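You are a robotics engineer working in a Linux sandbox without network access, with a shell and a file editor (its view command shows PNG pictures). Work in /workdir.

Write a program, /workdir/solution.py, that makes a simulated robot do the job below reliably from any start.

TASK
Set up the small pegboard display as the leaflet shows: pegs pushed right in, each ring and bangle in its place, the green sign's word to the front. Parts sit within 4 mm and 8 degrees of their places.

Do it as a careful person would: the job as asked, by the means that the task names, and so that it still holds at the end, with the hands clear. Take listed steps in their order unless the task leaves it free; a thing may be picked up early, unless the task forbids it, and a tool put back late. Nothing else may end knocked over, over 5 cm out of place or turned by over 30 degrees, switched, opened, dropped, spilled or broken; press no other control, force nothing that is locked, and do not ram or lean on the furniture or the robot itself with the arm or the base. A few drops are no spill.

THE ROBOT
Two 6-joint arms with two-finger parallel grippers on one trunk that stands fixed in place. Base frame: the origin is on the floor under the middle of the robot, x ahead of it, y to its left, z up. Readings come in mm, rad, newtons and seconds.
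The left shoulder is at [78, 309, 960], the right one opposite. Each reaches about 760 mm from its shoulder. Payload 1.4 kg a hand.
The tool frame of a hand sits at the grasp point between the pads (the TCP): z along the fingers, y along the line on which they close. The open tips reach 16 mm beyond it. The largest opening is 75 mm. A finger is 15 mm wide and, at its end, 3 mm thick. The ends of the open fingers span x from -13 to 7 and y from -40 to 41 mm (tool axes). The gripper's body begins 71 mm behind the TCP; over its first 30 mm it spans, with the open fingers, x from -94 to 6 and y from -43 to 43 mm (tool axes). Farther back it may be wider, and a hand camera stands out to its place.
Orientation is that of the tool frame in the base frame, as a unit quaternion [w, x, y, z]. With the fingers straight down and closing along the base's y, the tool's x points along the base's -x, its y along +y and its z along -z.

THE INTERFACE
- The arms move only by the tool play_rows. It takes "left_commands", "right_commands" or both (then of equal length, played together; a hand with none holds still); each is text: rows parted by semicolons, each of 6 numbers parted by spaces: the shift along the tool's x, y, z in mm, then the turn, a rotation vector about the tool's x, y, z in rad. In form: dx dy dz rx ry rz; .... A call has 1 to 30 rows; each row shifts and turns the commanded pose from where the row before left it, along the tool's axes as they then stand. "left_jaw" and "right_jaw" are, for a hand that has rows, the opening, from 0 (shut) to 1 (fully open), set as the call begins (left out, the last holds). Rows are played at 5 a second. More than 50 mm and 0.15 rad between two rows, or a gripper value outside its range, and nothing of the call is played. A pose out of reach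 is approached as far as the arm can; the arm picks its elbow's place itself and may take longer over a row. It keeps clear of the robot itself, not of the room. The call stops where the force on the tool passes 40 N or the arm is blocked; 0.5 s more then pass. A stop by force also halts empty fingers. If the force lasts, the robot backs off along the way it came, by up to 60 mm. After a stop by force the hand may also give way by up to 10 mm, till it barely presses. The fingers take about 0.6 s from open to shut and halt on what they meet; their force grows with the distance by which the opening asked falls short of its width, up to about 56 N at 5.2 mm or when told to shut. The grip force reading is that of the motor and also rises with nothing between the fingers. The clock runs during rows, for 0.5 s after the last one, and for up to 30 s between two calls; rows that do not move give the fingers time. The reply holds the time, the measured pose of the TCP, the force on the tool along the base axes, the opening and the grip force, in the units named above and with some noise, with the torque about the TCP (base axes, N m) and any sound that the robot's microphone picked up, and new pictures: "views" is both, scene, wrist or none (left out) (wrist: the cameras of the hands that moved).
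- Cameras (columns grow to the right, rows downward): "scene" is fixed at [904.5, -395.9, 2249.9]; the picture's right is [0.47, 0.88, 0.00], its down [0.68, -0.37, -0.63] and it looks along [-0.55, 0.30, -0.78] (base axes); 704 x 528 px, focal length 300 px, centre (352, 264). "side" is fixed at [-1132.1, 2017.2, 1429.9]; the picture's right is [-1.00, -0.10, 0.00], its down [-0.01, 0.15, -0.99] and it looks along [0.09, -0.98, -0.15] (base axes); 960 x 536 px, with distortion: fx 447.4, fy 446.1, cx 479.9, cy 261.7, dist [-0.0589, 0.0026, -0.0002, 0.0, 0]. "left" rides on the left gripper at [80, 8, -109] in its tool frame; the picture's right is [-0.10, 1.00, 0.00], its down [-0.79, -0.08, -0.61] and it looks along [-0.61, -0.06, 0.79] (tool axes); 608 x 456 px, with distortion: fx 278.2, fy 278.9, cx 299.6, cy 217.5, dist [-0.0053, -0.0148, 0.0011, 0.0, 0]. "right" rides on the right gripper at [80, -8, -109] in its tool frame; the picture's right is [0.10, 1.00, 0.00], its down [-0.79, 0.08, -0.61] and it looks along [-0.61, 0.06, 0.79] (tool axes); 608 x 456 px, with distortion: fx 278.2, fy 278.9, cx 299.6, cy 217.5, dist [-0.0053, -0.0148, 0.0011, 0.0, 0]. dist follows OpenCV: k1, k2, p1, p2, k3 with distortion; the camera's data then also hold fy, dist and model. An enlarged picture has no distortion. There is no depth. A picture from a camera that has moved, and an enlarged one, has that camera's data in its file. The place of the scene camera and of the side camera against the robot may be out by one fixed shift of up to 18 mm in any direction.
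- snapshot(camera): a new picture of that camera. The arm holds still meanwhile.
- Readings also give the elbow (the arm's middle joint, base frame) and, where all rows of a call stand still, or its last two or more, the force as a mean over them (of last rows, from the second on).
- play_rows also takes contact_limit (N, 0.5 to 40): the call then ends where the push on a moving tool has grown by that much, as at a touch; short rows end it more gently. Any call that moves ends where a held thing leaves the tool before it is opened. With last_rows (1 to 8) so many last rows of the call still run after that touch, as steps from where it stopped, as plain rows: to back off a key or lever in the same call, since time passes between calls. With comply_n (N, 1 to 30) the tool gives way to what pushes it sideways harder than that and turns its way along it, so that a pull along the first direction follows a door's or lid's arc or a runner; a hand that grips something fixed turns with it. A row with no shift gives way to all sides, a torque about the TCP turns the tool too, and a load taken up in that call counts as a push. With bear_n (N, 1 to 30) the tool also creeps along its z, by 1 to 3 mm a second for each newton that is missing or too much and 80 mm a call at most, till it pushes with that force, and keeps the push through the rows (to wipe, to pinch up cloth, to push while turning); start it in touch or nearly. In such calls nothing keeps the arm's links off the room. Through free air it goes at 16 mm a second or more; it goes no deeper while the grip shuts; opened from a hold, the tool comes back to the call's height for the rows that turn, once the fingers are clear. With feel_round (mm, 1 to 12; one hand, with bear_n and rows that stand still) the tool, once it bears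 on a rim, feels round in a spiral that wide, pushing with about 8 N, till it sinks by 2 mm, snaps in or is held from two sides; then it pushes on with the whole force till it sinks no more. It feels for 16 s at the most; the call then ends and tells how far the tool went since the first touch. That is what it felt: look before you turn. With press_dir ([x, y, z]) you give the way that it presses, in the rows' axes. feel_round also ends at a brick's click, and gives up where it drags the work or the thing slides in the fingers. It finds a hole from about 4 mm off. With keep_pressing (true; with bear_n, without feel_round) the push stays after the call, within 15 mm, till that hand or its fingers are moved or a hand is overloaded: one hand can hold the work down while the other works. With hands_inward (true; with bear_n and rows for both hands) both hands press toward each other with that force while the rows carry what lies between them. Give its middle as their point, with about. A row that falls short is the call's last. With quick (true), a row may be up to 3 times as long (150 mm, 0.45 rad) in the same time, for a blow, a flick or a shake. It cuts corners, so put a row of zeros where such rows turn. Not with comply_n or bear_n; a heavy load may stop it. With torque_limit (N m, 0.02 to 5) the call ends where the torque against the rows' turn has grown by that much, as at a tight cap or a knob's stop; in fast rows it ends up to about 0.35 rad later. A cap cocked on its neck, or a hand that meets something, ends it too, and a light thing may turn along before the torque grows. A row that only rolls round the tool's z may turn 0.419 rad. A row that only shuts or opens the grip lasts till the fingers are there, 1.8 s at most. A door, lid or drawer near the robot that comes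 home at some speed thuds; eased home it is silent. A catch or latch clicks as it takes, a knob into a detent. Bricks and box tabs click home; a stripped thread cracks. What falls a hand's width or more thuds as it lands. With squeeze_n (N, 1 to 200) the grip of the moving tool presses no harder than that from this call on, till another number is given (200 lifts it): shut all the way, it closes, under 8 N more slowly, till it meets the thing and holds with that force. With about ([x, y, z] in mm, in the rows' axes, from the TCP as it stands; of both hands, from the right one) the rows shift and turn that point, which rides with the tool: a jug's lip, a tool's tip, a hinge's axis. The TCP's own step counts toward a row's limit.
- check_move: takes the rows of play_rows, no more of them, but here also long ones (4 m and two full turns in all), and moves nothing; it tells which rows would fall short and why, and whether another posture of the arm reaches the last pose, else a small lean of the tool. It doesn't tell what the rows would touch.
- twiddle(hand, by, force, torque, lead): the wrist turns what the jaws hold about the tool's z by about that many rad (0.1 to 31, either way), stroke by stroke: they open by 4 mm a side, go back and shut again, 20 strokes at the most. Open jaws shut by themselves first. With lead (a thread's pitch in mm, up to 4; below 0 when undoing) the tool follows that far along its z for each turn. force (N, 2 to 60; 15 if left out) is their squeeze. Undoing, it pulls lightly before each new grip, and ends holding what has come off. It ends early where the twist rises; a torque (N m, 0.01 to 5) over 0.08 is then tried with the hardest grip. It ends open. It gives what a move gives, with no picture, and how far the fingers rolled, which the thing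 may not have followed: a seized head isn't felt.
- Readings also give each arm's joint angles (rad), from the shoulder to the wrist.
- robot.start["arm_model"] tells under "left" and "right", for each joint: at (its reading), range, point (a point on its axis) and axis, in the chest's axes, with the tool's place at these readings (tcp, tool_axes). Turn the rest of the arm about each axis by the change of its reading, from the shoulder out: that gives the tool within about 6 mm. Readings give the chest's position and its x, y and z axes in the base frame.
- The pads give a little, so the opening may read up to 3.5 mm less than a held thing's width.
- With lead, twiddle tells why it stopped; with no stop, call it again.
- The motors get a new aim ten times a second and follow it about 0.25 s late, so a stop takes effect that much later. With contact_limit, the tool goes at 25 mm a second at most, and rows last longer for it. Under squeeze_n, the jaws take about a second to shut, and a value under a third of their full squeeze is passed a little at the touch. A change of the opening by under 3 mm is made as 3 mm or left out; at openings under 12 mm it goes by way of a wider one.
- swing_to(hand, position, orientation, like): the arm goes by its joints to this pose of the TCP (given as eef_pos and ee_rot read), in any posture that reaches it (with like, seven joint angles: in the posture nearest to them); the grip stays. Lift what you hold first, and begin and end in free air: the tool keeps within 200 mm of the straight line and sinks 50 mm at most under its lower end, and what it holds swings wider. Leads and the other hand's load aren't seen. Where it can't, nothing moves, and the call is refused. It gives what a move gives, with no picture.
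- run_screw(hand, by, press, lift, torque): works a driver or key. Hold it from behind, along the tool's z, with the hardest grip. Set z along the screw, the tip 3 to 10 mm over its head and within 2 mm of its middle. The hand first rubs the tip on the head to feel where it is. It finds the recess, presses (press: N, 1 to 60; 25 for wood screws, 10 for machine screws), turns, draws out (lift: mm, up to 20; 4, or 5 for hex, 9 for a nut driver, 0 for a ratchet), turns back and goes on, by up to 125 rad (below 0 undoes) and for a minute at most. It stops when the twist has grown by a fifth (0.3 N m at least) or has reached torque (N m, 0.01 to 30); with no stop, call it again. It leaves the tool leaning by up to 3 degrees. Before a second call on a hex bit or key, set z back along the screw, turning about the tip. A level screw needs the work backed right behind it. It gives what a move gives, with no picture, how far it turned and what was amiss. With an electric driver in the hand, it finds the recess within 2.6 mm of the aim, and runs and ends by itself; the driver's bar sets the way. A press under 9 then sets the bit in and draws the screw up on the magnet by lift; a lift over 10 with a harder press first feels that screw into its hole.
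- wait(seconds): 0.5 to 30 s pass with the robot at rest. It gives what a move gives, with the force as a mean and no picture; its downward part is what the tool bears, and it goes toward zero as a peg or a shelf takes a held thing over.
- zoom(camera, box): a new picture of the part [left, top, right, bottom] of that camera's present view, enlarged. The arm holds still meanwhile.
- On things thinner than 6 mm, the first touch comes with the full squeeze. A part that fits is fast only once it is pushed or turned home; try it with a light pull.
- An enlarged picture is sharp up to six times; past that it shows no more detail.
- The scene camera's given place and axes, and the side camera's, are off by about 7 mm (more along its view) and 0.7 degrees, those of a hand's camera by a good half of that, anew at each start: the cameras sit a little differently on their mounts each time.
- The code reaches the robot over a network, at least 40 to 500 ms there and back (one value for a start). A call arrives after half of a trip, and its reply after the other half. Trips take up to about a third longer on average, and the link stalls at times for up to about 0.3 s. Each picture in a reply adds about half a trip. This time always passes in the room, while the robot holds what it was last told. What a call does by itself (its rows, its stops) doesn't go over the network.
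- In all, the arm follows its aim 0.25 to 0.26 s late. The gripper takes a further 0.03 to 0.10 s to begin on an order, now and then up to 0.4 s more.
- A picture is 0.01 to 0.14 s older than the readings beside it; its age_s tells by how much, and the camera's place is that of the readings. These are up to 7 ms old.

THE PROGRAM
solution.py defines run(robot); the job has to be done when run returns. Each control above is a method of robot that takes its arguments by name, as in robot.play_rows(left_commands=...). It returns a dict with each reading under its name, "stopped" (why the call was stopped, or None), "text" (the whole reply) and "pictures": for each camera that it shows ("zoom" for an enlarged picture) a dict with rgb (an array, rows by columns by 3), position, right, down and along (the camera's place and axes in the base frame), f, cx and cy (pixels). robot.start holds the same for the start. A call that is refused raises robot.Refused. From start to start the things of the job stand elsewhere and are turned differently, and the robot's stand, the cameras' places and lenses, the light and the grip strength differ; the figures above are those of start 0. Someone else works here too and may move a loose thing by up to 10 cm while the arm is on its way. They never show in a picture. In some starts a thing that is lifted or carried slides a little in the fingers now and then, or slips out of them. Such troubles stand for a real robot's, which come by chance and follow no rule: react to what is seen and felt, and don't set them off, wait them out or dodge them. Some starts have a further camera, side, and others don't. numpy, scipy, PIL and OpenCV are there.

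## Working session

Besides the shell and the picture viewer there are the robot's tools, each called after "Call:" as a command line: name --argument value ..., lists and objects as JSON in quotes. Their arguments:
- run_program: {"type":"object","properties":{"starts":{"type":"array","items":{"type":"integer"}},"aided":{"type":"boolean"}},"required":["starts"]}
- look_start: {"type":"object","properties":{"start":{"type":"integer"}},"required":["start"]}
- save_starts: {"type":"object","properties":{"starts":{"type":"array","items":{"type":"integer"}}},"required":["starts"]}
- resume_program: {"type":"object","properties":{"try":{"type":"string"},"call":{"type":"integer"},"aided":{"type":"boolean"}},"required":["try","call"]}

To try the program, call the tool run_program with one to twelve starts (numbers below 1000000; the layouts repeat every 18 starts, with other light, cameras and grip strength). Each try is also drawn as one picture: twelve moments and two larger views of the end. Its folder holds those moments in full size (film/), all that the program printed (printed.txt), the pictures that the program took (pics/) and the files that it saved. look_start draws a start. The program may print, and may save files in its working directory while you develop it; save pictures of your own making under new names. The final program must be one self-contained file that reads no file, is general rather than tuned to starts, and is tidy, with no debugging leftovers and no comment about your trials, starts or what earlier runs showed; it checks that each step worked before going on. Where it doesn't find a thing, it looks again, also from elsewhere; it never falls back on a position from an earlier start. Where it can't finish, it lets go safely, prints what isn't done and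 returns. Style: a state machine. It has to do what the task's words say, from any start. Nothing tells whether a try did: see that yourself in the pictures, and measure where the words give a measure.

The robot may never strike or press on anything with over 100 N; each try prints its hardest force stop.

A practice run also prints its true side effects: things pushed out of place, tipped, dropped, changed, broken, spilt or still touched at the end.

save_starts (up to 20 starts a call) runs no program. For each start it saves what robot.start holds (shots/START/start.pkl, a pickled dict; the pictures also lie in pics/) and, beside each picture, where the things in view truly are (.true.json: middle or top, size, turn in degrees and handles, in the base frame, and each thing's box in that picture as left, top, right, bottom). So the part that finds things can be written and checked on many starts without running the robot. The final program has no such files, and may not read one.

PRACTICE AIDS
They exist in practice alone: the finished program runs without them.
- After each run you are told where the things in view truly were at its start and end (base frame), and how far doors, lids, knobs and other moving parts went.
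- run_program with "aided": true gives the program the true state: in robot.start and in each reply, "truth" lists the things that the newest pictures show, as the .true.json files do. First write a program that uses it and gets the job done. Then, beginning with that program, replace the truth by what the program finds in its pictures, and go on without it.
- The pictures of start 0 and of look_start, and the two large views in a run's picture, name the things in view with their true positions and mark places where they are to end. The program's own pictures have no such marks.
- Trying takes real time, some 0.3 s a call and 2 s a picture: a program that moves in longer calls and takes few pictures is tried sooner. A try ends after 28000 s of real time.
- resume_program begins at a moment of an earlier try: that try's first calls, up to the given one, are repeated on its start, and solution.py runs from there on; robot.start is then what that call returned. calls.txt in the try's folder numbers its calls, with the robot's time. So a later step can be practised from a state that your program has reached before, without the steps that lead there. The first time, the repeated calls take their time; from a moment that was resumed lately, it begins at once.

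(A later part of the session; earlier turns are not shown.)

```bash
cd /workdir; cat dev/job.py | head -380
```

```text
from act import *
from collections import Counter
from contextlib import suppress
from enum import Enum, auto
from itertools import product
#BEGIN


# ---------------------------------------------------------------- the job

SURVEY = {
    "right": [[-0.34, -0.23, 2.52, 0.54, 0.75, 1.67], [0.59, 0.58, 1.29, 0.74, 1.14, 1.46],
              [1.01, 0.34, 1.33, 1.12, 1.49, 0.37], [0.29, 0.54, 1.17, 1.2, 1.81, -0.19],
              [0.88, 0.69, 0.84, 1.11, 1.96, -1.36], [0.56, 0.32, 1.38, 1.26, 2.06, -1.69],
              [1.35, -0.16, 2.02, 1.26, 2.31, -1.6], [1.34, -0.8, 2.34, 0.92, 2.13, -1.59],
              [1.1, 0.21, 2.22, 0.79, 2.3, -1.15], [1.24, 0.33, 2.3, -0.3, 2.42, -1.72],
              [0.72, 0.09, 2.54, -0.3, 2.03, -1.58], [0.4, -0.3, 2.2, 0.6, 1.57, 0.0]],
    "left": [[0.39, -0.24, 2.05, 0.85, 2.32, -1.57], [0.22, 0.09, 1.68, 1.29, 2.26, -1.71],
             [-0.62, 0.72, 0.9, 0.99, 1.86, -1.77], [-0.85, 0.55, 1.0, 1.27, 1.69, 0.12],
             [-0.16, 0.28, 1.16, 1.33, 1.53, 0.3], [-1.4, 0.34, 1.31, 1.33, 1.03, 1.41],
             [-0.87, 0.57, 1.12, 0.8, 1.27, 1.72], [-1.3, 0.21, 1.67, 1.27, 0.93, 1.53],
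             [-1.12, 0.48, 2.11, -0.05, 0.72, 1.59], [-1.4, 0.1, 2.35, -0.2, 1.0, 1.3],
             [-1.32, -0.5, 2.25, 1.13, 0.77, 1.6], [-0.7, -0.5, 2.0, 0.9, 1.57, 0.0]]}
# Until the bench has been seen, the arms keep out of where low things, the board and the leaflet may stand.
UNSEEN = [Box(shift(665, 0, 750), (535, 1000, 50)), Box(shift(515, 325, 845), (315, 175, 145)),
          Box(shift(885, 0, 840), (315, 1000, 140))]
PATIENCE = 8
# For things that are lowered into place: the heights (mm) at which they are centred, and the push (N) that seats them.
DESCENTS = {"shelf": ((6, 1.5, -1), 0), "ring": ((19, 9, 1.5), 2), "cone": ((7, 2.5, -0.5), 1), "bangle": ((3, 0), 0)}
# The pegs droop, which brings what stands on them forward; so it is nudged toward the board (mm) before it is let go.
NUDGES = {"shelf": 3.5, "cone": 2.0}
# By how many millimetres and degrees a thing may be off at the first go.
LIMITS = {"peg": (2.0, 6.5), "ring": (2.8, 5.5), "cone": (3.2, 4.5), "bangle": (2.6, 6.5)}


def parked(arm):
    return np.array([0.6 * arm.sign, -0.6, 1.9, 1.2, np.pi / 2, 0])


class Goal:
    """Where a thing is to go: its final pose on another thing, or a pose at which it rests on the bench."""

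    def __init__(self, thing, host, local):
        self.thing, self.host, self.local, self.final = thing, host, local, host is not None
        self.placed, self.done, self.picks, self.misses, self.allowance = False, False, 0, 0, np.zeros(3)

    @property
    def place(self):
        return self.local if self.host is None else self.host.pose @ self.local

    def station(self, board):
        return destination(self.thing, self.place, board) if self.final else lying(self.thing, self.place)

    def aim(self, tool):
        """The shift off its place with which the thing is let go, in the axes of what it goes on.

        A bangle tends toward the side of the camera."""
        if not self.final:
            return np.zeros(3)
        R = self.host.pose[:3, :3]
        if self.thing.family == "bangle":
            return R @ ((self.allowance - 1.6 * R.T @ tool[:3, 0]) * [0, 1, 0])
        return R @ [1.0 * (self.thing.kind == "shelf"), 0, 0]

    def misfit(self):
        """Distance (mm) and angle (degrees) of the thing from its place."""
        off = inv(self.place) @ self.thing.pose
        if isinstance(self.thing.shape, Turned):
            angle = np.degrees(np.arccos(min(abs(off[2, 2]) if self.thing.shape.bore else off[2, 2], 1)))
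        else:
            angle = min(np.degrees(np.linalg.norm(log((off @ like)[:3, :3]))) for like in self.thing.likes())
        return np.linalg.norm(off[:3, 3]), angle

    def sits(self, leniency):
        """Whether the thing is in its place; with a leniency of 1 the limits are nearly those of the task."""
        limits = np.array(LIMITS.get(self.thing.family, (2.8, 6.5)))
        return bool(np.all(self.misfit() < limits + min(leniency, 1) * ((3.8, 7.8) - limits)))


def leaflet(bench):
    """The steps of the leaflet in their order."""
    board = bench.board
    return ([Goal(board, bench.foot, SEAT)]
            + [Goal(peg, board, peg_place(hole)) for peg, hole in zip(bench.all("peg"), PEG_HOLES)]
            + [Goal(bench.shelf, board, SHELF_PLACE)]
            + [Goal(cone, bench.shelf, recess) for cone, recess in zip(bench.all("cone"), RECESSES)]
            + [Goal(ring, cone, RING_PLACE) for ring, cone in zip(bench.all("ring"), bench.all("cone"))]
            + [Goal(bangle, board, bangle_place(bangle.kind)) for bangle in bench.all("bangle")]
            + [Goal(bench.sign, board, SIGN_PLACE)])


class State(Enum):
    SURVEY = auto()
    PREPARE = auto()
    SLIDE = auto()
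    CHOOSE = auto()
    PICK = auto()
    CARRY = auto()
    HAND_OVER = auto()
    PLACE = auto()
    PRESS = auto()
    CHECK = auto()
    RECOVER = auto()
    SEARCH = auto()
    INSPECT = auto()
    FINISH = auto()


class Job:
    """The state machine. Each state is the method of its name and returns the next state."""

    def __init__(self, robot):
        self.arms = left, right = [Arm(robot, "left"), Arm(robot, "right")]
        left.other, right.other = right, left
        self.bench, self.steps = None, []
        self.step = self.goal = self.like = self.meeting = self.viewer = self.trouble = self.missing = None
        self.corners, self.course, self.aside, self.prepared, self.inspected, self.slides = None, [], None, False, False, 0
        self.exits, self.troubles, self.visits = {left: [], right: []}, Counter(), Counter()

    def run(self, state=State.SURVEY):
        while state is not None:
            state = self.enter(state)

    def enter(self, state):
        self.visits[self.step] += 1
        if self.visits[self.step] > 15 * PATIENCE:
            state = State.FINISH
        try:
            return getattr(self, state.name.lower())()
        except Trouble as trouble:
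            print("%s: %s" % (state.name.lower(), trouble))
            self.trouble = trouble
            return None if state is State.FINISH else State.RECOVER

    # ------------------------------------------------------------ helpers of the states

    def withdraw(self, arm):
        """Backs out of a tight place by the way that was noted on coming in."""
        exits, self.exits[arm] = self.exits[arm], []
        for T, then in zip(exits, exits[1:] + exits[-1:]):
            move(arm, T)
            if len(arm.load) and np.linalg.norm((then - T)[:2, 3]) > 10:
                arm.settle(T, (0, 0, 10), 1.5, 10.0, tries=5)

    def park(self, arm):
        self.withdraw(arm)
        if np.abs(arm.q - parked(arm)).max() > 0.15:
            arm.go(parked(arm), self.bench.solids())

    def travel(self, arm, goal):
        """Takes an arm, with what it holds, by a free way to a pose or posture."""
        held = next((t for t in self.bench.things if t.holder is arm), None)
        self.withdraw(arm)
        if not any(t.holder is arm.other for t in self.bench.things):
            self.park(arm.other)
        if held is self.bench.board:
            arm.go(goal, self.bench.solids(), 20.0, upright=held.local[:3, 2])
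        else:
            arm.go(goal, self.bench.solids(), 35.0)

    def stand_by(self, arm):
        """Takes the board that an arm holds out of the way."""
        q = upright_postures(arm, self.bench.board.held_by(), [340 * arm.sign])
        if len(q):
            self.travel(arm, q[np.argmax(np.minimum(100 * arm.room(q), arm.clearance(q, self.bench.solids())))])

    def planned_board(self):
        """The pose that the board has or will have in the foot."""
        if self.bench.board.carrier is self.bench.foot:
            return self.bench.board.pose
        return (standing(self.corners[-1]) if self.corners else self.bench.foot.pose) @ SEAT

    def step_of(self, thing):
        return next(step for step in self.steps if step.thing is thing)

    def transfer(self, ease=0.0):
        """The planner for the thing in turn; if that is only being moved aside, it plans ahead for its real turn."""
        bench, thing, B = self.bench, self.step.thing, self.planned_board()
        if self.aside is None:
            return Transfer(bench, self.arms, thing, self.step.station(B), ease=ease)
        F = B @ inv(SEAT)
        feet = [F] if bench.board.carrier is bench.foot else [F, drifted(F)]
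        T = dict(display(bench, F))[thing]
        return Transfer(bench, self.arms, thing, destination(thing, T, B), later(bench, feet, thing), ease)

    def approach(self, arm, thing, grip, station, like):
        """Brings the open hand round a thing, looking at it on the way; tells whether it had stayed in its place."""
        self.withdraw(arm)
        arm.escape(self.bench.solids())
        arm.grip(grip.opening, rows=2)
        seen = thing is self.missing
        for hover in (1, 0):
            before, stops = thing.pose, station().backed(station().poses[like] @ grip.pose)
            if hover:
                self.travel(arm, stops[hover])
                viewer = self.watcher(arm, thing, before, -0.2) if thing is self.bench.board else arm
            else:
                move(arm, stops[hover])
            self.exits[arm] = list(stops[1:])
            shows = (track if hover else sight)(self.bench, thing, [picture(viewer, around(thing, 40 if hover else 15))])
            seen = seen or shows
            if shows is False or not (hover or seen):
                raise Lost(thing)
            if np.linalg.norm(thing.pose[:3, 3] - before[:3, 3]) > 7:
                return False
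        tool = station().poses[like] @ grip.pose
        self.exits[arm] = list(station().backed(tool))
        back = unit(self.exits[arm][0][:3, 3] - tool[:3, 3])
        if thing.kind == "foot":
            close_in(arm, moved(tool, 8 * back), 2 * back)
            move(arm, tool, 4.0, learn=0)
        else:
            close_in(arm, tool, 3 * back)
        return True

    def inspect_hand(self, thing):
        """Measures how a thing sits in the hand. The board is too near the hand's camera for that."""
        view = picture(thing.holder, around(thing, 10))
        if not holds(thing.holder, thing.grip):
            raise Lost(thing)
        if thing is not self.bench.board:
            track(self.bench, thing, [view])
        bear(self.bench, thing)

    def view_from(self, point, direction, distance, screens):
        """Brings the camera of an empty hand to see a point from about a direction; returns that arm."""
        free = [arm for arm in self.arms if not any(t.holder is arm for t in self.bench.things)]
        free.sort(key=lambda arm: np.linalg.norm(arm.base[:3, 3] - point - distance * unit(direction)))
        for hiding, arm in product((screens, []), free):
            q = vantage(arm, point, direction, distance, self.bench.solids(), hiding)
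            if q is not None:
                self.travel(arm, q)
                return arm
        raise Trouble("no camera gets the view that is needed")

    def watcher(self, arm, thing, T, slant=0.4):
        """Brings the other hand's camera to face the board or the sign at T, which an arm's own camera sees only edge-on."""
        other, tall = arm.other, thing is self.bench.board
        front = T[:3, 0] * np.sign(T[:3, 0] @ (other.base - T)[:3, 3])
        direction = front + slant * other.sign * np.cross(front, UP) + (0.5 if tall else 0.1) * UP
        q = vantage(other, apply(T, (0, 0, -60 if tall else -30)), direction, 290.0, self.bench.solids(), [])
        if q is None:
            raise Trouble("the other hand cannot see the %s" % thing.kind)
        self.withdraw(other)
        other.go(q, self.bench.solids())
        return other

    def observe(self, viewer, goal, again=False):
        """Measures a thing near its place and the thing that it goes on, both in one picture; tells whether it shows."""
        thing, host, bench = goal.thing, goal.host, self.bench
        points = np.vstack([around(thing, 8), apply(goal.place, CORNERS * (thing.shape.half + 8))])
        if host is bench.board:
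            span = [9, 135, 90] if thing is bench.sign else [9, 55, 55]
            points = np.vstack([points, apply(host.pose, CORNERS * span + goal.local[:3, 3] * [0, 1, 1])])
        if host in bench.riders(bench.shelf):
            points = np.vstack([points, around(bench.shelf, 4)])
        view = picture(viewer, points)
        if thing.holder and not holds(thing.holder, thing.grip):
            raise Lost(thing)
        for bearer in (bench.board, bench.shelf):
            if host in bench.riders(bearer)[1:]:
                track(bench, bearer, [view])
        # From above, and past the ring in the hand, a cone shows only that it is there, not how it stands.
        topped = thing.kind == "ring" and thing.holder and host is not None
        if host is not None and not (topped and again):
            local = host.local
            if track(bench, host, [view]) is False:
                raise Lost(host)
            host.local = local if topped else host.local
        shows = track(bench, thing, [view])
        if thing.holder and shows is False:
            raise Lost(thing)
        return shows

    # ------------------------------------------------------------ the states

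    def survey(self):
        left, right = self.arms
        rounds, views = self.troubles[None], []
        if not rounds:
            left.follow([left.q - [0, 0.3, 0, 0, 0, 0]])
        left.go(parked(left), UNSEEN)
        for arm in (right, left):
            for q in SURVEY[arm.name]:
                # Each further round looks from somewhat other places.
                others = q + np.random.default_rng(rounds).normal(0, 0.12 * (rounds > 0), (40, 6))
                good = (arm.clearance(others, UNSEEN) > 15) & (arm.room(others) > 0.1) & (arm.apart(others) > 50)
                arm.go(others[good.argmax()] if good.any() else q, UNSEEN)
                views.append(picture(arm))
            arm.go(parked(arm), UNSEEN)
        calibrate(views)
        balance(views)
        things = [Thing(kind, T) for kind, T in inventory(views)]
        missing = Counter({kind: COUNTS.get(kind, 1) for kind in KINDS}) - Counter(t.kind for t in things)
        if missing:
            raise Trouble("not seen: " + ", ".join(missing))
        self.bench = Bench(things, views)
        self.steps = leaflet(self.bench)
        for arm in self.arms:
            arm.postures = easy_postures(arm)
        return State.PREPARE

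    def prepare(self):
        """Gets the foot to where the arms reach all of the display, and fetches what the display would shut in."""
        bench, here = self.bench, spot_of(self.bench.foot.pose)
        self.step, self.aside = self.steps[0], None
        for lead in self.arms[::side_of(bench.foot.pose) if self.slides else 1]:
            if self.corners is None:
                self.corners = foot_plan(bench, lead, 0.6 + 0.2 * self.slides)
        if self.corners is None:
            raise Trouble("there is no place for the foot at which the arms reach all of the display")
        while self.corners and np.all(np.abs(spot_gap(here, self.corners[0])) < np.array([5, 7, 2]) * (1 + self.slides / 10)):
            self.corners.pop(0)
        self.course = [here]
        for corner in self.corners:
            self.course += list(sweep(self.course[-1], corner)[1:])
        blocked = in_the_way(bench, rim_gaps([self.course[2:]]), 8)[1] if len(self.course) > 2 else {}
        F, keep_out = standing(self.course[-1]), [Box(S, FOOT.half + 10) for S in standing(self.course[::-2])]
        for step in sorted(self.steps[1:], key=lambda s: (not blocked.get(s.thing, False), -s.thing.shape.half.max())):
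            if blocked.get(step.thing) or (step.picks < 2 and taking(bench, self.arms, F, step.thing) > SHUT_IN):
                if Transfer(bench, self.arms, step.thing, None, ease=0.5).can_take():
                    self.step, self.aside = step, keep_out
                    return State.PICK
        self.prepared = not self.corners
        return State.CHOOSE if self.prepared else State.SLIDE

    def slide(self):
        bench, foot = self.bench, self.bench.foot
        self.slides += 1
        arm, grip, n = stroke(bench, self.arms, self.course)
        corners, self.corners = self.corners, None
        if arm is None or self.slides > 3 * PATIENCE:
            raise Trouble("no hand can slide the foot")
        if self.approach(arm, foot, grip, lambda: Station(foot.pose, [0 * UP]), 0):
            arm.grip(0)
            if holds(arm, grip):
                drag(arm, foot, grip, self.course[:n])
            unload(arm)
            arm.grip(grip.opening)
            self.exits[arm] = [moved(arm.pose, d) for d in ABOVE]
            self.withdraw(arm)
            if not track(bench, foot, [picture(arm)]):
                raise Lost(foot)
            if np.all(np.abs(spot_gap(spot_of(foot.pose), self.course[n - 1])) < (15, 15, 8)):
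                passed = [any(np.allclose(spot_gap(c, spot), 0) for spot in self.course[:n]) for c in corners[:-1]]
                self.corners = corners[sum(passed):]
        return State.PREPARE

    def choose(self):
        if not self.prepared:
            return State.PREPARE
        self.step, self.aside = next((s for s in self.steps if not s.done), None), None
        if self.step is not None and self.step.placed:
            return State.CHECK
        # Once the bangles hang, the parts under them are out of reach.
        if not self.inspected and (self.step is None or self.step.thing is self.bench.all("bangle")[0]):
            return State.INSPECT
        if self.step is None:
            return State.FINISH
        thing, *riders = self.bench.riders(self.step.thing)
        if riders and thing is self.bench.board:
            return State.FINISH
        if riders:
            self.step, self.aside = self.step_of(riders[-1]), []
        return State.CARRY if self.step.thing.holder else State.PICK

    def pick(self):
        bench, thing, plan = self.bench, self.step.thing, self.transfer(min(self.troubles[self.step] / 2, 1))
        self.step.picks += 1
        thing.visited.append(thing.pose[:3, 3])
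        cost, arm, grip, like = plan.pick() if self.aside is None else (np.inf, None, None, None)
        if arm is None:
            cost, arm, grip, like = plan.by_rest(self.aside).pick()
        if arm is None:
            raise Lost(thing, "no hand can take the %s")
        if not self.approach(arm, thing, grip, lambda: source(bench, thing)[0], like):
            return State.PICK
        station = source(bench, thing)[0]
        arm.grip(0, grip.squeeze)
        if not holds(arm, grip):
```

```bash
cd /workdir; cat dev/job.py | tail -n +381
```

```text
            arm.grip(grip.opening)
            raise Lost(thing)
        attach(bench, thing, station.poses[like], arm, grip)
        self.step.placed = self.step.done = False
        self.exits[arm] = [moved(arm.pose, d) for d in station.way]
        self.withdraw(arm)
        return State.CARRY

    def carry(self):
        """Measures how the thing sits in the hand and decides how it gets on from there."""
        thing, plan = self.step.thing, self.transfer(min(0.7 + self.troubles[self.step] / 4, 1.2))
        arm = thing.holder
        self.inspect_hand(thing)
        state = self.aside is None and self.prepared and self.way_on(plan)
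        if not state and thing is self.bench.board:
            self.prepared, self.corners, self.troubles[self.step] = False, None, self.troubles[self.step] + 1
            self.stand_by(arm)
            return State.PREPARE if self.troubles[self.step] < PATIENCE else State.FINISH
        state = state or self.way_on(plan.by_rest(self.aside))
        if not state:
            raise Trouble("the %s cannot be set down" % thing.kind)
        return state

    def way_on(self, plan):
        """The state that takes the held thing on to the goal of a transfer, if there is one."""
        thing = plan.thing
        costs = plan.placing(thing.holder, [thing.held_by()])[0]
        if np.isfinite(costs.min()):
            like = int(costs.argmin())
            self.goal, self.like = (self.step, like) if plan.final else (Goal(thing, None, plan.goal.poses[like]), 0)
            return State.PLACE
        cost, *self.meeting = plan.handing(thing.holder, thing.held_by())
        return State.HAND_OVER if np.isfinite(cost) else None

    def hand_over(self):
        bench, thing, (posture, grip, like) = self.bench, self.step.thing, self.meeting
        giver, taker = thing.holder, thing.holder.other
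        self.travel(giver, posture)
        self.inspect_hand(thing)
        tool = thing.pose @ like @ grip.pose
        taker.grip(grip.opening, rows=2)
        self.travel(taker, tool @ shift(z=-55))
        self.exits[taker] = [tool @ shift(z=-55)]
        if thing is not bench.board and not track(bench, thing, [picture(taker, around(thing, 10))]):
            raise Lost(thing)
        tool = thing.pose @ like @ grip.pose
        close_in(taker, tool, -3 * tool[:3, 2], 1.0)
        taker.grip(0)
        if not holds(taker, grip):
            taker.grip(grip.opening)
            raise Trouble("the other hand misses the %s" % thing.kind)
        opening, self.exits[taker] = thing.grip.opening, []
        attach(bench, thing, thing.pose @ like, taker, grip)
        unload(giver)
        taker.rest()
        giver.grip(opening)
        self.exits[giver] = [giver.pose @ shift(z=-55)]
        self.park(giver)
        return State.CARRY

    def place(self):
        bench, goal, thing = self.bench, self.goal, self.goal.thing
        arm = thing.holder

        def station():
            return goal.station(self.planned_board())

        def stops():
            return [moved(station().poses[self.like] @ inv(thing.local), d) for d in station().way]

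        self.travel(arm, stops()[1])
        viewer = self.watcher(arm, thing, goal.place) if goal.final and thing.kind in ("board", "sign") else arm
        planned = thing.local
        self.observe(viewer, goal)
        if differ(planned, thing.local, 10, 10):
            raise Trouble("the %s has shifted in the hand" % thing.kind)
        self.exits[arm], first = stops()[1:], goal.place
        move(arm, stops()[0])
        for _ in range(3):
            self.observe(viewer, goal, True)
            if differ(first, goal.place, 9, 180):
                raise Trouble("the place of the %s has moved" % thing.kind)
            if np.linalg.norm(thing.pose[:3, 3] - (stops()[0] @ thing.local)[:3, 3]) < 4.0:
                break
            arm.settle(stops()[0], thing.local[:3, 3], 1.5, 30.0)
        self.exits[arm] = stops()
        place = moved(station().poses[self.like], goal.aim(arm.pose))
        if goal.final and thing is bench.board:
            seat_board(arm, thing, place)
            self.sink_board(arm, viewer, goal)
        elif goal.final and thing is bench.sign:
            seat_sign(arm, thing, place)
            self.centre_sign(arm, viewer, goal)
        elif goal.final and thing.kind == "peg":
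            seat_peg(bench, arm, thing, lambda: station().poses[self.like])
        else:
            lower(arm, thing, place, *DESCENTS[thing.family] if goal.final else ())
        if goal.final and thing.kind in NUDGES:
            move(arm, moved(place @ inv(thing.local), NUDGES[thing.kind] * bench.board.pose[:3, 0] - UP), 3.0, learn=0)
        unload(arm)
        arm.rest()
        if thing.kind in LEANS and not goal.final:
            thing.put(shift(*apply(thing.pose, thing.shape.z[0] * UP)[:2], TABLE - thing.shape.z[0]))
        else:
            thing.put(goal.place if goal.final and thing.kind != "peg" else thing.pose, goal.host)
        goal.placed, self.inspected, self.viewer = True, False, viewer
        self.exits[arm] = list(station().backed(arm.pose))
        arm.grip(thing.grip.opening)
        if goal.final and thing.kind == "peg":
            return State.PRESS
        self.withdraw(arm)
        if goal.final:
            return State.CHECK
        self.viewer = None
        if self.observe(arm, goal) is False:
            raise Lost(thing)
        return State.CHOOSE

    def press(self):
        """Pushes a peg right in, with the hand that has just had it if there is one."""
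        bench, step, arm = self.bench, self.step, self.viewer
        if arm is None or not self.exits[arm]:
            station = step.station(bench.board.pose)
            costs = np.array([rate(arm, PRESSING, station, bench.solids(step.thing), 0.7) for arm in self.arms])
            if np.isinf(costs.min()):
                raise Trouble("no hand gets at the peg")
            side, way, like = np.unravel_index(costs.argmin(), costs.shape)
            arm, hovers = self.arms[side], list(station.backed(station.poses[like] @ PRESSING[way].pose))
            self.travel(arm, hovers[1])
            arm.grip(PRESSING[way].opening, rows=2)
            self.exits[arm] = hovers
            self.observe(arm, step)
        press_peg(bench, arm, step.thing, step.place, min(1.5 * step.misses, 4))
        step.thing.put(step.place, step.host)
        self.withdraw(arm)
        self.viewer, self.inspected = arm, False
        return State.CHECK

    def sink_board(self, arm, viewer, goal):
        """Sees to it that the board is so deep in the slot that it can be let go."""
        board, foot = goal.thing, goal.host
        for last in (False, False, True):
            if (board.pose - goal.place)[2, 3] < 20:
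                # A board that is in the slot has drawn the foot along.
                foot.put(standing(spot_of(board.pose @ inv(SEAT))))
            self.observe(viewer, goal)
            height = (board.pose - goal.place)[2, 3]
            if last or not 4 < height < 24:
                break
            rock_down(arm, board, height)
        if differ(board.pose, goal.place, 13, 4):
            raise Trouble("the board has not gone into the slot")

    def centre_sign(self, arm, viewer, goal):
        """Slides the sign along the board's edge to the middle and presses it down."""
        sign = goal.thing
        for _ in range(3):
            self.observe(viewer, goal)
            off = (inv(goal.place) @ sign.pose)[:3, 3]
            if off[2] > 7:
                raise Trouble("the sign does not straddle the board")
            if abs(off[1]) < 1.0:
                break
            axes = goal.place[:3, :3].T
            arm.settle(moved(goal.place @ inv(sign.local), UP), sign.local[:3, 3], 0.7, 40.0, axes * [[0.3], [1], [0.3]], 6)
        arm.forces = {"press": (sign.local[:3, 3], -3 * UP)}
        arm.rest()

    def check(self):
        """Measures whether a thing that has been let go sits in its place.

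        Cones and rings show that only from the front, and a lean toward the camera only in a second look from aside."""
        step, thing, viewer, self.viewer = self.step, self.step.thing, self.viewer, None
        side, stacked = (-1) ** self.troubles[step], thing.kind in ("cone", "ring")
        if viewer is None or stacked or not self.observe(viewer, step):
            if not self.observe(self.facing(step, 0.5 * side), step):
                raise Lost(thing)
        if stacked and not step.sits(step.misses / 4):
            self.observe(self.facing(step, -1.2 * side), step)
        step.done = step.sits(step.misses / 4) or step.misses >= 6
        for seated in [s for s in self.steps if s.thing.kind == "cone" and s.done and s.sits(1)]:
            # The recess tells better than the picture how a cone stands in it.
            seated.thing.put(seated.place @ shift(NUDGES["cone"] / 2), seated.host)
        return State.CHOOSE if step.done else self.redo(step)

    def facing(self, step, slant):
        """Brings a camera in front of the place of a step; returns its arm."""
        point = apply(step.place, -36 * UP * (step.thing.kind == "peg"))
        direction = self.planned_board()[:3, :3] @ (-1, slant, 0.6)
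        return self.view_from(point, direction, 220.0, self.bench.screens(step.thing, step.host))

    def redo(self, step):
        print("the %s is off by %.1f mm and %.0f degrees" % (step.thing.kind, *step.misfit()))
        self.step, step.done, step.misses = step, False, step.misses + 1
        step.placed = step.thing.kind == "peg" and step.misfit()[0] < 13
        step.allowance = np.clip(step.allowance - 0.6 * (inv(step.host.pose) @ step.thing.pose - step.local)[:3, 3], -3, 3)
        return State.PRESS if step.placed else State.CHOOSE

    def inspect(self):
        """Measures all mounted parts with both cameras at once; those that seem amiss are checked again."""
        bench, board, seen = self.bench, self.bench.board, {}
        self.step = None
        for arm in self.arms:
            self.park(arm)
        for arm in self.arms:
            direction = board.pose[:3, :3] @ (-1, 0.55 * arm.sign, 0.4)
            q = vantage(arm, apply(board.pose, (-30, 0, 15)), direction, 290.0, bench.solids(), TRUNK)
            if q is not None:
                arm.go(q, bench.solids())
                if not track(bench, board, [picture(arm, around(board, 10))]):
                    raise Lost(board)
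                seen[arm] = board.pose
        for step in [s for s in self.steps[1:] if s.done and seen]:
            for thing in [step.host] * (step.thing.kind == "ring") + [step.thing]:
                if step.thing.kind != "cone":
                    views = [picture(arm, around(thing, 14)).corrected(board.pose @ inv(B)) for arm, B in seen.items()]
                    shows = track(bench, thing, views)
            if shows is False or not step.sits(0.6):
                step.done, step.misses = False, max(step.misses, 3)
        self.inspected = True
        return State.CHOOSE

    def recover(self):
        """Backs out, and goes on from where things now are."""
        self.troubles[self.step] += 1
        if self.troubles[self.step] > PATIENCE:
            return State.FINISH
        if self.bench is None:
            return State.SURVEY
        for thing in [t for t in self.bench.things if t.holder]:
            arm = thing.holder
            arm.forces.pop("press", None)
            arm.rest(2)
            if not holds(arm, thing.grip):
                self.let_go(thing)
                step, self.trouble = self.step_of(thing), Lost(thing)
                if step.misfit()[0] < 20:
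                    thing.put(step.place, step.host)
                    step.placed = True
        for arm in self.arms:
            self.withdraw(arm)
        self.viewer = None
        if isinstance(self.trouble, Lost) and not self.trouble.thing.holder:
            self.missing = self.trouble.thing
            return State.SEARCH
        return self.resume()

    def resume(self):
        return State.CARRY if self.step and self.step.thing.holder else State.CHOOSE

    def search(self):
        """Looks for a missing thing: at its place if it was mounted, round about, and then all over the bench."""
        bench = self.bench
        thing = bench.board if self.missing is bench.board.carrier else self.missing
        if thing.carrier is not None and self.still_mounted(thing):
            return self.resume()
        here = np.r_[thing.pose[:2, 3], TABLE + KINDS[thing.kind][2][0][1]]
        rise, distance = (0.4, 330.0) if thing is bench.board else (1.0, 260.0)
        near = tuple(here[[0, 0, 1, 1]] + np.array([-1, 1, -1, 1]) * (130 + thing.shape.half.max()))
        close = [(here, direction) for direction in ((-0.3, 0, rise), (-0.6, -0.7, rise), (-0.6, 0.7, rise))]
        wide = [(np.array([x, y, TABLE]), (-0.3, -y / 600, 1)) for y in (-330, -110, 110, 330) for x in (300, 600)]
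        views = []
        for area, lookouts in ((near, close), (BENCH, wide)):
            for point, direction in lookouts:
                with suppress(Trouble):
                    views.append(picture(self.view_from(point, direction, distance, bench.screens(thing))))
            if views and relocate(bench, thing, views, area):
                break
        else:
            raise Lost(thing)
        for step in self.steps:
            if step.thing is thing and thing.carrier is None:
                step.placed = step.done = False
        if thing is bench.foot and bench.board.carrier is not thing:
            self.prepared, self.corners = False, None
        self.missing = next((t for t in bench.riders(thing)[1:] if thing.carrier is None and not track(bench, t, views)), None)
        if self.missing is None:
            self.missing = thing
            return self.resume()
        return State.SEARCH

    def still_mounted(self, thing):
        """Looks from the front whether a thing is at its place after all."""
        bench = self.bench
        bearers = [t for t in (bench.board, bench.shelf, *bench.all("cone")) if thing in bench.riders(t)[1:]]
        for side in (0.1, -0.6, 0.6):
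            with suppress(Trouble):
                direction = self.planned_board()[:3, :3] @ (-1, side, 0.5)
                arm = self.view_from(thing.pose[:3, 3], direction, 290.0, bench.screens(thing, *bearers))
                shows = [track(bench, t, [picture(arm, around(t, 25))]) for t in bearers + [thing]]
                if shows[-1]:
                    return True
        return False

    def finish(self):
        """Sets down whatever is still held, takes the hands away and tells what is left undone."""
        for thing in [t for t in (self.bench.things if self.bench else []) if t.holder]:
            self.let_go(thing)
        for arm in self.arms if self.bench else []:
            with suppress(Trouble):
                self.park(arm)
        for step in self.steps:
            if not (step.done and step.sits(1)):
                print("not done: the %s is not in its place" % step.thing.kind)

    def let_go(self, thing):
        """Opens the hand that has had a thing; unless it is empty, that is done at a free place on the bench."""
        arm = thing.holder
        if arm.gap > 3:
            with suppress(Trouble):
                self.put_down(thing)
        thing.put(thing.pose)
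        unload(arm)
        arm.grip(thing.grip.opening)

    def put_down(self, thing):
        bench, arm = self.bench, thing.holder
        places = [bench.racked] if thing is bench.board else free_spots(thing, bench.solids(), bench.foot.pose)
        rests = Station([T @ thing.likes() for T in places], [42 * UP])
        costs = rate(arm, [thing.held_by()], rests, bench.solids(), 1.2)[0]
        if np.isfinite(costs.min(initial=np.inf)):
            self.travel(arm, moved(rests.poses[costs.argmin()] @ inv(thing.local), 42 * UP))
            lower(arm, thing, rests.poses[costs.argmin()])
            self.exits[arm] = list(rests.backed(arm.pose))


def run(robot):
    Job(robot).run()
```

```bash
cd /workdir; sed -n 1,330p dev/core.py
```

```text
import cv2
import numpy as np
from scipy.optimize import least_squares
from scipy.spatial.transform import Rotation

TABLE = 740.0
UP = np.array([0.0, 0.0, 1.0])
CORNERS = np.array([(x, y, z) for x in (-1, 1) for y in (-1, 1) for z in (-1, 1)], float)


# ---------------------------------------------------------------- geometry

def pose(R=None, p=None):
    T = np.eye(4)
    if R is not None:
        T[:3, :3] = R
    if p is not None:
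        T[:3, 3] = p
    return T


def shift(x=0.0, y=0.0, z=0.0):
    return pose(p=[x, y, z])


def rot(vector):
    return cv2.Rodrigues(np.asarray(vector, float))[0]


def log(R):
    return Rotation.from_matrix(R).as_rotvec()


def turn(axis, degrees):
    return pose(rot(np.eye(3)["xyz".index(axis)] * np.radians(degrees)))


def inv(T):
    return np.linalg.inv(T)


def apply(T, points):
    return np.asarray(points, float) @ T[:3, :3].T + T[:3, 3]


def moved(T, by):
    """The pose T shifted along the base axes."""
    return pose(p=by) @ T


def unit(v):
    return v / np.maximum(np.linalg.norm(v, axis=-1, keepdims=True), 1e-9)


def wrap(angle):
    return (angle + np.pi) % (2 * np.pi) - np.pi


def yaw_of(T):
    return np.degrees(np.arctan2(T[1, 0], T[0, 0]))


def angle_between(a, b):
    return np.degrees(np.arccos(np.clip(unit(a) @ unit(b), -1, 1)))


def differ(A, B, distance, degrees):
    """Whether two poses are farther apart than a distance or an angle."""
    return np.linalg.norm((A - B)[:3, 3]) > distance or np.linalg.norm(log(A[:3, :3].T @ B[:3, :3])) > np.radians(degrees)


def hand(heading, pitch, roll=0.0):
    """Tool orientation: fingers leaning by pitch from straight down toward the heading."""
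    return turn("z", heading) @ turn("y", 180 - pitch) @ turn("z", roll)


def between(A, B, step=4.0, angle=0.03):
    """Poses on the straight way from A (left out) to B."""
    w, d = log(A[:3, :3].T @ B[:3, :3]), B[:3, 3] - A[:3, 3]
    n = max(1, int(np.ceil(max(np.linalg.norm(d) / step, np.linalg.norm(w) / angle))))
    return [pose(A[:3, :3] @ rot(w * k / n), A[:3, 3] + d * k / n) for k in range(1, n + 1)]


# ---------------------------------------------------------------- kinematics

JOINTS = [0, 1, 3, 4, 5, 6]
LOW = np.array([-2.5, -1.535, 0.30, -1.535, 0.035, -2.059])
HIGH = np.array([2.5, 2.059, 3.054, 1.535, 3.106, 2.059])
SHOULDER, UPPER, FOREARM, CRANK, WRIST, REACH, OFFSET = 20.0, 264.0, 252.2, 0.2402, 74.0, 166.4, 44.0


def chain(base, q):
    """Joint points, joint axes and tool pose for joint angles q (..., 6) of an arm with this base pose."""
    q = np.asarray(q, float)
    c, s = np.cos(q[..., :1]), np.sin(q[..., :1])
    out, side = np.concatenate([c, s, 0 * c], -1), np.concatenate([-s, c, 0 * c], -1)

    def lean(a):
        return out * np.sin(a)[..., None] + UP * np.cos(a)[..., None]

    a = q[..., 1] + q[..., 2] + q[..., 3]
    shoulder = SHOULDER * out
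    elbow = shoulder + UPPER * lean(q[..., 1])
    knuckle = elbow + FOREARM * lean(q[..., 1] + q[..., 2] - CRANK)
    z1, x1 = lean(a), lean(a + np.pi / 2)
    wrist = knuckle + WRIST * z1
    c, s = np.sin(q[..., 4:5]), -np.cos(q[..., 4:5])
    y1, z = side * c + z1 * s, z1 * c - side * s
    c, s = np.cos(q[..., 5:]), np.sin(q[..., 5:])
    x, y = x1 * c + y1 * s, y1 * c - x1 * s
    T = np.zeros(q.shape[:-1] + (4, 4))
    T[..., :3, :] = np.stack([x, y, z, wrist + REACH * z + OFFSET * x], -1)
    T[..., 3, 3] = 1
    points = np.stack([0 * out, shoulder, elbow, knuckle, wrist, wrist], -2)
    return apply(base, points), np.stack([UP + 0 * out, side, side, side, x1, z], -2) @ base[:3, :3].T, base @ T


def forward(base, q):
    return chain(base, q)[2]


def jacobian(base, q, point=None):
    points, axes, T = chain(base, q)
    point = T[:3, 3] if point is None else point
    return np.vstack([np.cross(axes, point - points).T, axes.T])


def inverse(base, T):
    """Joint angles for tool poses T (..., 4, 4); out of reach they break the elbow's limit."""
    T = inv(base) @ T
    x, z = T[..., :3, 0], T[..., :3, 2]
    w = T[..., :3, 3] - REACH * z - OFFSET * x
    q0 = np.arctan2(w[..., 1], w[..., 0])
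    out = np.stack([np.cos(q0), np.sin(q0), 0 * q0], -1)
    side = np.cross(UP, out)
    b = np.arcsin(np.clip(-(z * side).sum(-1), -1, 1))
    a = np.arctan2((z * out).sum(-1), z[..., 2])
    z1 = out * np.sin(a)[..., None] + UP * np.cos(a)[..., None]
    y1 = side * np.cos(b)[..., None] + z1 * np.sin(b)[..., None]
    q5 = np.arctan2((x * y1).sum(-1), (x * np.cross(side, z1)).sum(-1))
    k = w - WRIST * z1
    r, h = (k * out).sum(-1) - SHOULDER, k[..., 2]
    bend = np.arccos(np.clip((r * r + h * h - UPPER ** 2 - FOREARM ** 2) / (2 * UPPER * FOREARM), -1, 1))
    q1 = np.arctan2(r, h) - np.arctan2(FOREARM * np.sin(bend), UPPER + FOREARM * np.cos(bend))
    return np.stack([q0, q1, bend + CRANK, wrap(a - q1 - bend - CRANK), b + np.pi / 2, q5], -1)


def slack(q):
    """Distance in rad from the nearest joint limit; the stretched elbow counts as one."""
    return np.minimum(q - LOW - [0, 0, 0.15, 0, 0.1, 0], HIGH - q - [0, 0, 0, 0, 0.1, 0]).min(-1)


def gravity(base, q):
    """Torque (N m) of the arm's own weight on each joint."""
    points, axes, T = chain(base, q)
    tool = T[..., :3, 3] - 30 * T[..., :3, 0] - 100 * T[..., :3, 2]
    middles = [(points[..., i, :] + points[..., i + 1, :]) / 2 for i in range(1, 5)] + [tool]
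    torque = np.zeros(np.shape(q))
    for last, (mass, middle) in enumerate(zip((1.2, 1.0, 0.45, 0.4, 0.7), middles), 1):
        arm = np.cross(middle[..., None, :] - points, -9.81e-3 * mass * UP)
        torque += (arm * axes).sum(-1) * (np.arange(6) <= last)
    return torque


# ---------------------------------------------------------------- collision model

FIN = np.array([(-3, 12, 4), (2, 12, 4), (-8, 3, 5), (1, 3, 5), (-14, -9, 6), (0, -9, 6), (-22, -22, 7),
                (-2, -22, 7), (-32, -37, 9), (-3, -37, 9), (-50, -53, 11), (-27, -55, 11), (-5, -55, 11),
                (-82, -67, 12), (-62, -65, 12)], float)
PALM = np.array([(x, y, -82, 13) for x in (-82, -58, -32, -7) for y in (-31, 0, 31)]
                + [(-44, 0, -115, 32), (-44, 0, -150, 32), (-44, 0, -180, 32), (-82, 0, -102, 15),
                   (20, 0, -105, 13), (55, 0, -115, 13), (96, 0, -126, 24)], float)


def hand_balls(gap):
    """Spheres (x, y, z, radius) in the tool frame that stand for the gripper and its camera."""
    fins = [np.c_[FIN[:, 0], s * (gap / 2 + FIN[:, 2] * 0.9 - 2), FIN[:, 1:]] for s in (-1, 1)]
    return np.vstack(fins + [PALM])


def arm_balls(base, q, balls):
    """Centres (..., n, 3) and radii of the arm's spheres together with the tool's spheres."""
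    points, axes, T = chain(base, q)
    shoulder, elbow, knuckle, wrist = (points[..., i, :] for i in (1, 2, 3, 4))
    links = ([shoulder + (elbow - shoulder) * t for t in (0.1, 0.4, 0.7, 1.0)]
             + [elbow + (knuckle - elbow) * t for t in (0.25, 0.5, 0.75, 1.0)]
             + [wrist - 62 * axes[..., 4, :], (wrist + knuckle) / 2 - 45 * axes[..., 4, :]])
    tool = balls[:, :3] @ np.swapaxes(T[..., :3, :3], -1, -2) + T[..., None, :3, 3]
    return np.concatenate([np.stack(links, -2), tool], -2), np.r_[[45] * 4, [40] * 4, 42, 30, balls[:, 3]]


class Box:
    """A solid box, given by the pose of its middle and its half size."""

    def __init__(self, T, half):
        self.pose, self.half = T, np.array(half, float)
        span = np.abs(T[:3, :3]) @ self.half
        self.low, self.high = T[:3, 3] - span, T[:3, 3] + span

    def beyond(self, local):
        return np.abs(local) - self.half

    def distance(self, points):
        d = np.moveaxis(self.beyond((points - self.pose[:3, 3]) @ self.pose[:3, :3]), -1, 0).copy()
        return np.linalg.norm(np.maximum(d, 0), axis=0) + np.minimum(d.max(0), 0)

    def balls(self, radius):
        """Spheres that fill the solid."""
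        radius = min(radius, max(self.half))
        ticks = [np.linspace(-1, 1, int(np.ceil(max(h - radius, 0) * 1.6 / radius)) + 1) * max(h - radius, 0)
                 for h in self.half]
        grid = apply(self.pose, np.stack(np.meshgrid(*ticks), -1).reshape(-1, 3))
        return np.c_[grid, np.full(len(grid), radius)][self.distance(grid) < 0]

    def crossing(self, eye, points):
        """Where the lines from the eye (0) to the points (1) enter and leave the box."""
        start = apply(inv(self.pose), eye)
        way = apply(inv(self.pose), points) - start
        way = np.where(np.abs(way) < 1e-9, 1e-9, way)
        a, b = (-self.half - start) / way, (self.half - start) / way
        return np.maximum(np.minimum(a, b).max(1), 0), np.minimum(np.maximum(a, b).min(1), 0.995)

    def hides(self, eye, points):
        """Which points have the solid between them and the eye."""
        return np.less(*self.crossing(eye, points))


class Can(Box):
    """A cylinder about z, which may have a bore."""
    bore = -np.inf

    def bored(self, radius):
        self.bore = radius
        return self

    def beyond(self, local):
        r = np.hypot(local[..., 0], local[..., 1])
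        return np.stack([np.maximum(r - self.half[0], self.bore - r), np.abs(local[..., 2]) - self.half[2]], -1)

    def hides(self, eye, points):
        hit = super().hides(eye, points)
        if hit.any():
            along = np.linspace(*self.crossing(eye, points[hit]), 24)[..., None]
            hit[hit] = (self.distance(eye + along * (points[hit] - eye)) < 0).any(0)
        return hit


def distances(centres, radii, solids):
    """Least distance of spheres (..., n) from each of the solids (..., k); far ones count as 30 mm away."""
    flat = centres.reshape(-1, len(radii), 3)
    low, high = flat.min(0) - radii[:, None] - 30, flat.max(0) + radii[:, None] + 30
    found = np.full(centres.shape[:-2] + (len(solids),), 30.0)
    for k, solid in enumerate(solids):
        near = np.all((solid.high > low) & (solid.low < high), 1)
        if near.any():
            found[..., k] = (solid.distance(centres[..., near, :]) - radii[near]).min(-1)
    return found


def least_distance(centres, radii, solids):
    return distances(centres, radii, solids).min(-1, initial=30.0)


TRUNK = [Box(shift(0, 0, 830), (162, 520, 28)), Box(shift(-60, 0, 1200), (55, 70, 330)),
         Box(shift(60, 300, 900), (50, 50, 65)), Box(shift(60, -300, 900), (50, 50, 65))]


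# ---------------------------------------------------------------- one arm

class Trouble(Exception):
    """A step could not be done as planned."""


BAND = np.array([3.0, 12.5, 6.0, 11.0, 7.5, 5.5]) / 1000
STIFFNESS = np.array([80.0, 80.0, 80.0, 10.0, 10.0, 10.0])
SWEEP = np.array([1.0, 1.0, 1.0, 0.7, 0.5, 0.3])


class Arm:
    """One arm. Poses given to it and taken from it are true ones: readings plus the calibrated errors."""

    def __init__(self, robot, name):
        self.robot, self.name = robot, name
        self.sign = 1 if name == "left" else -1
        self.base = self.stand = shift(60.0, 300.0 * self.sign, round(robot.start["chest position"][2]))
        self.offset, self.play, self.flex = np.zeros(6), np.zeros(6), np.zeros(6)
        self.bias, self.way = np.zeros(6), np.zeros(6)
        self.other, self.read, self.grey = None, None, np.zeros(3)
        self.load, self.forces, self.routes, self.synchronous = np.zeros((0, 4)), {}, 0, True
        self.update(robot.start)
        self.command = forward(self.stand, self.read)
        picture = robot.start["pictures"][name]
        self.mount = inv(self.command) @ camera_pose(picture)

    def update(self, reply):
        q = np.array(reply[self.name + "_joint angles"])[JOINTS]
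        if self.name == "left":
            q = q * [-1, 1, 1, 1, -1, -1] + [0, 0, 0, 0, np.pi, 0]
        w, x, y, z = reply[self.name + "_ee_rot"]
        T = forward(self.stand, q)
        miss = np.r_[reply[self.name + "_eef_pos"] - T[:3, 3],
                     log(Rotation.from_quat([x, y, z, w]).as_matrix() @ T[:3, :3].T)]
        weight = np.array([10, 10, 10, 1500, 1500, 1500.0])
        rows = np.vstack([jacobian(self.stand, q) * weight[:, None], np.eye(6) * 2500])
        q = q + np.linalg.lstsq(rows, np.r_[miss * weight, np.zeros(6)], rcond=None)[0]
        if self.read is not None:
            self.way = np.clip(self.way + (q - self.read) / 0.003, -1, 1)
        self.read = q
        self.gap = reply[self.name + "_finger_gap"]
        self.force = np.array(reply.get(self.name + "_mean force", reply[self.name + "_force"]))

    def effort(self, q):
        """Joint torques (N m) for the forces that the tool is to exert: (point of the tool, force) by name."""
        points, axes, T = chain(self.base, q)
        torque = np.zeros(np.shape(q))
        for point, force in self.forces.values():
            torque += (np.cross((T[..., :3, :3] @ point + T[..., :3, 3])[..., None, :] - points, force) * axes).sum(-1)
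        return torque / 1000

    def strain(self, q, way, effort=None):
        """The side of its backlash that each joint lies on, and the torque on it."""
        torque = gravity(self.base, q) - (self.effort(q) if effort is None else effort)
        return np.clip(torque / [0.1, 0.1, 0.1, 0.03, 0.03, 0.03] - way, -1, 1), torque

    def error(self, q, way, effort=None):
        side, torque = self.strain(q, way, effort)
        return self.offset + self.play * side + self.flex * torque

    def aim(self, read):
        """The command under which the joints stay at these readings."""
```

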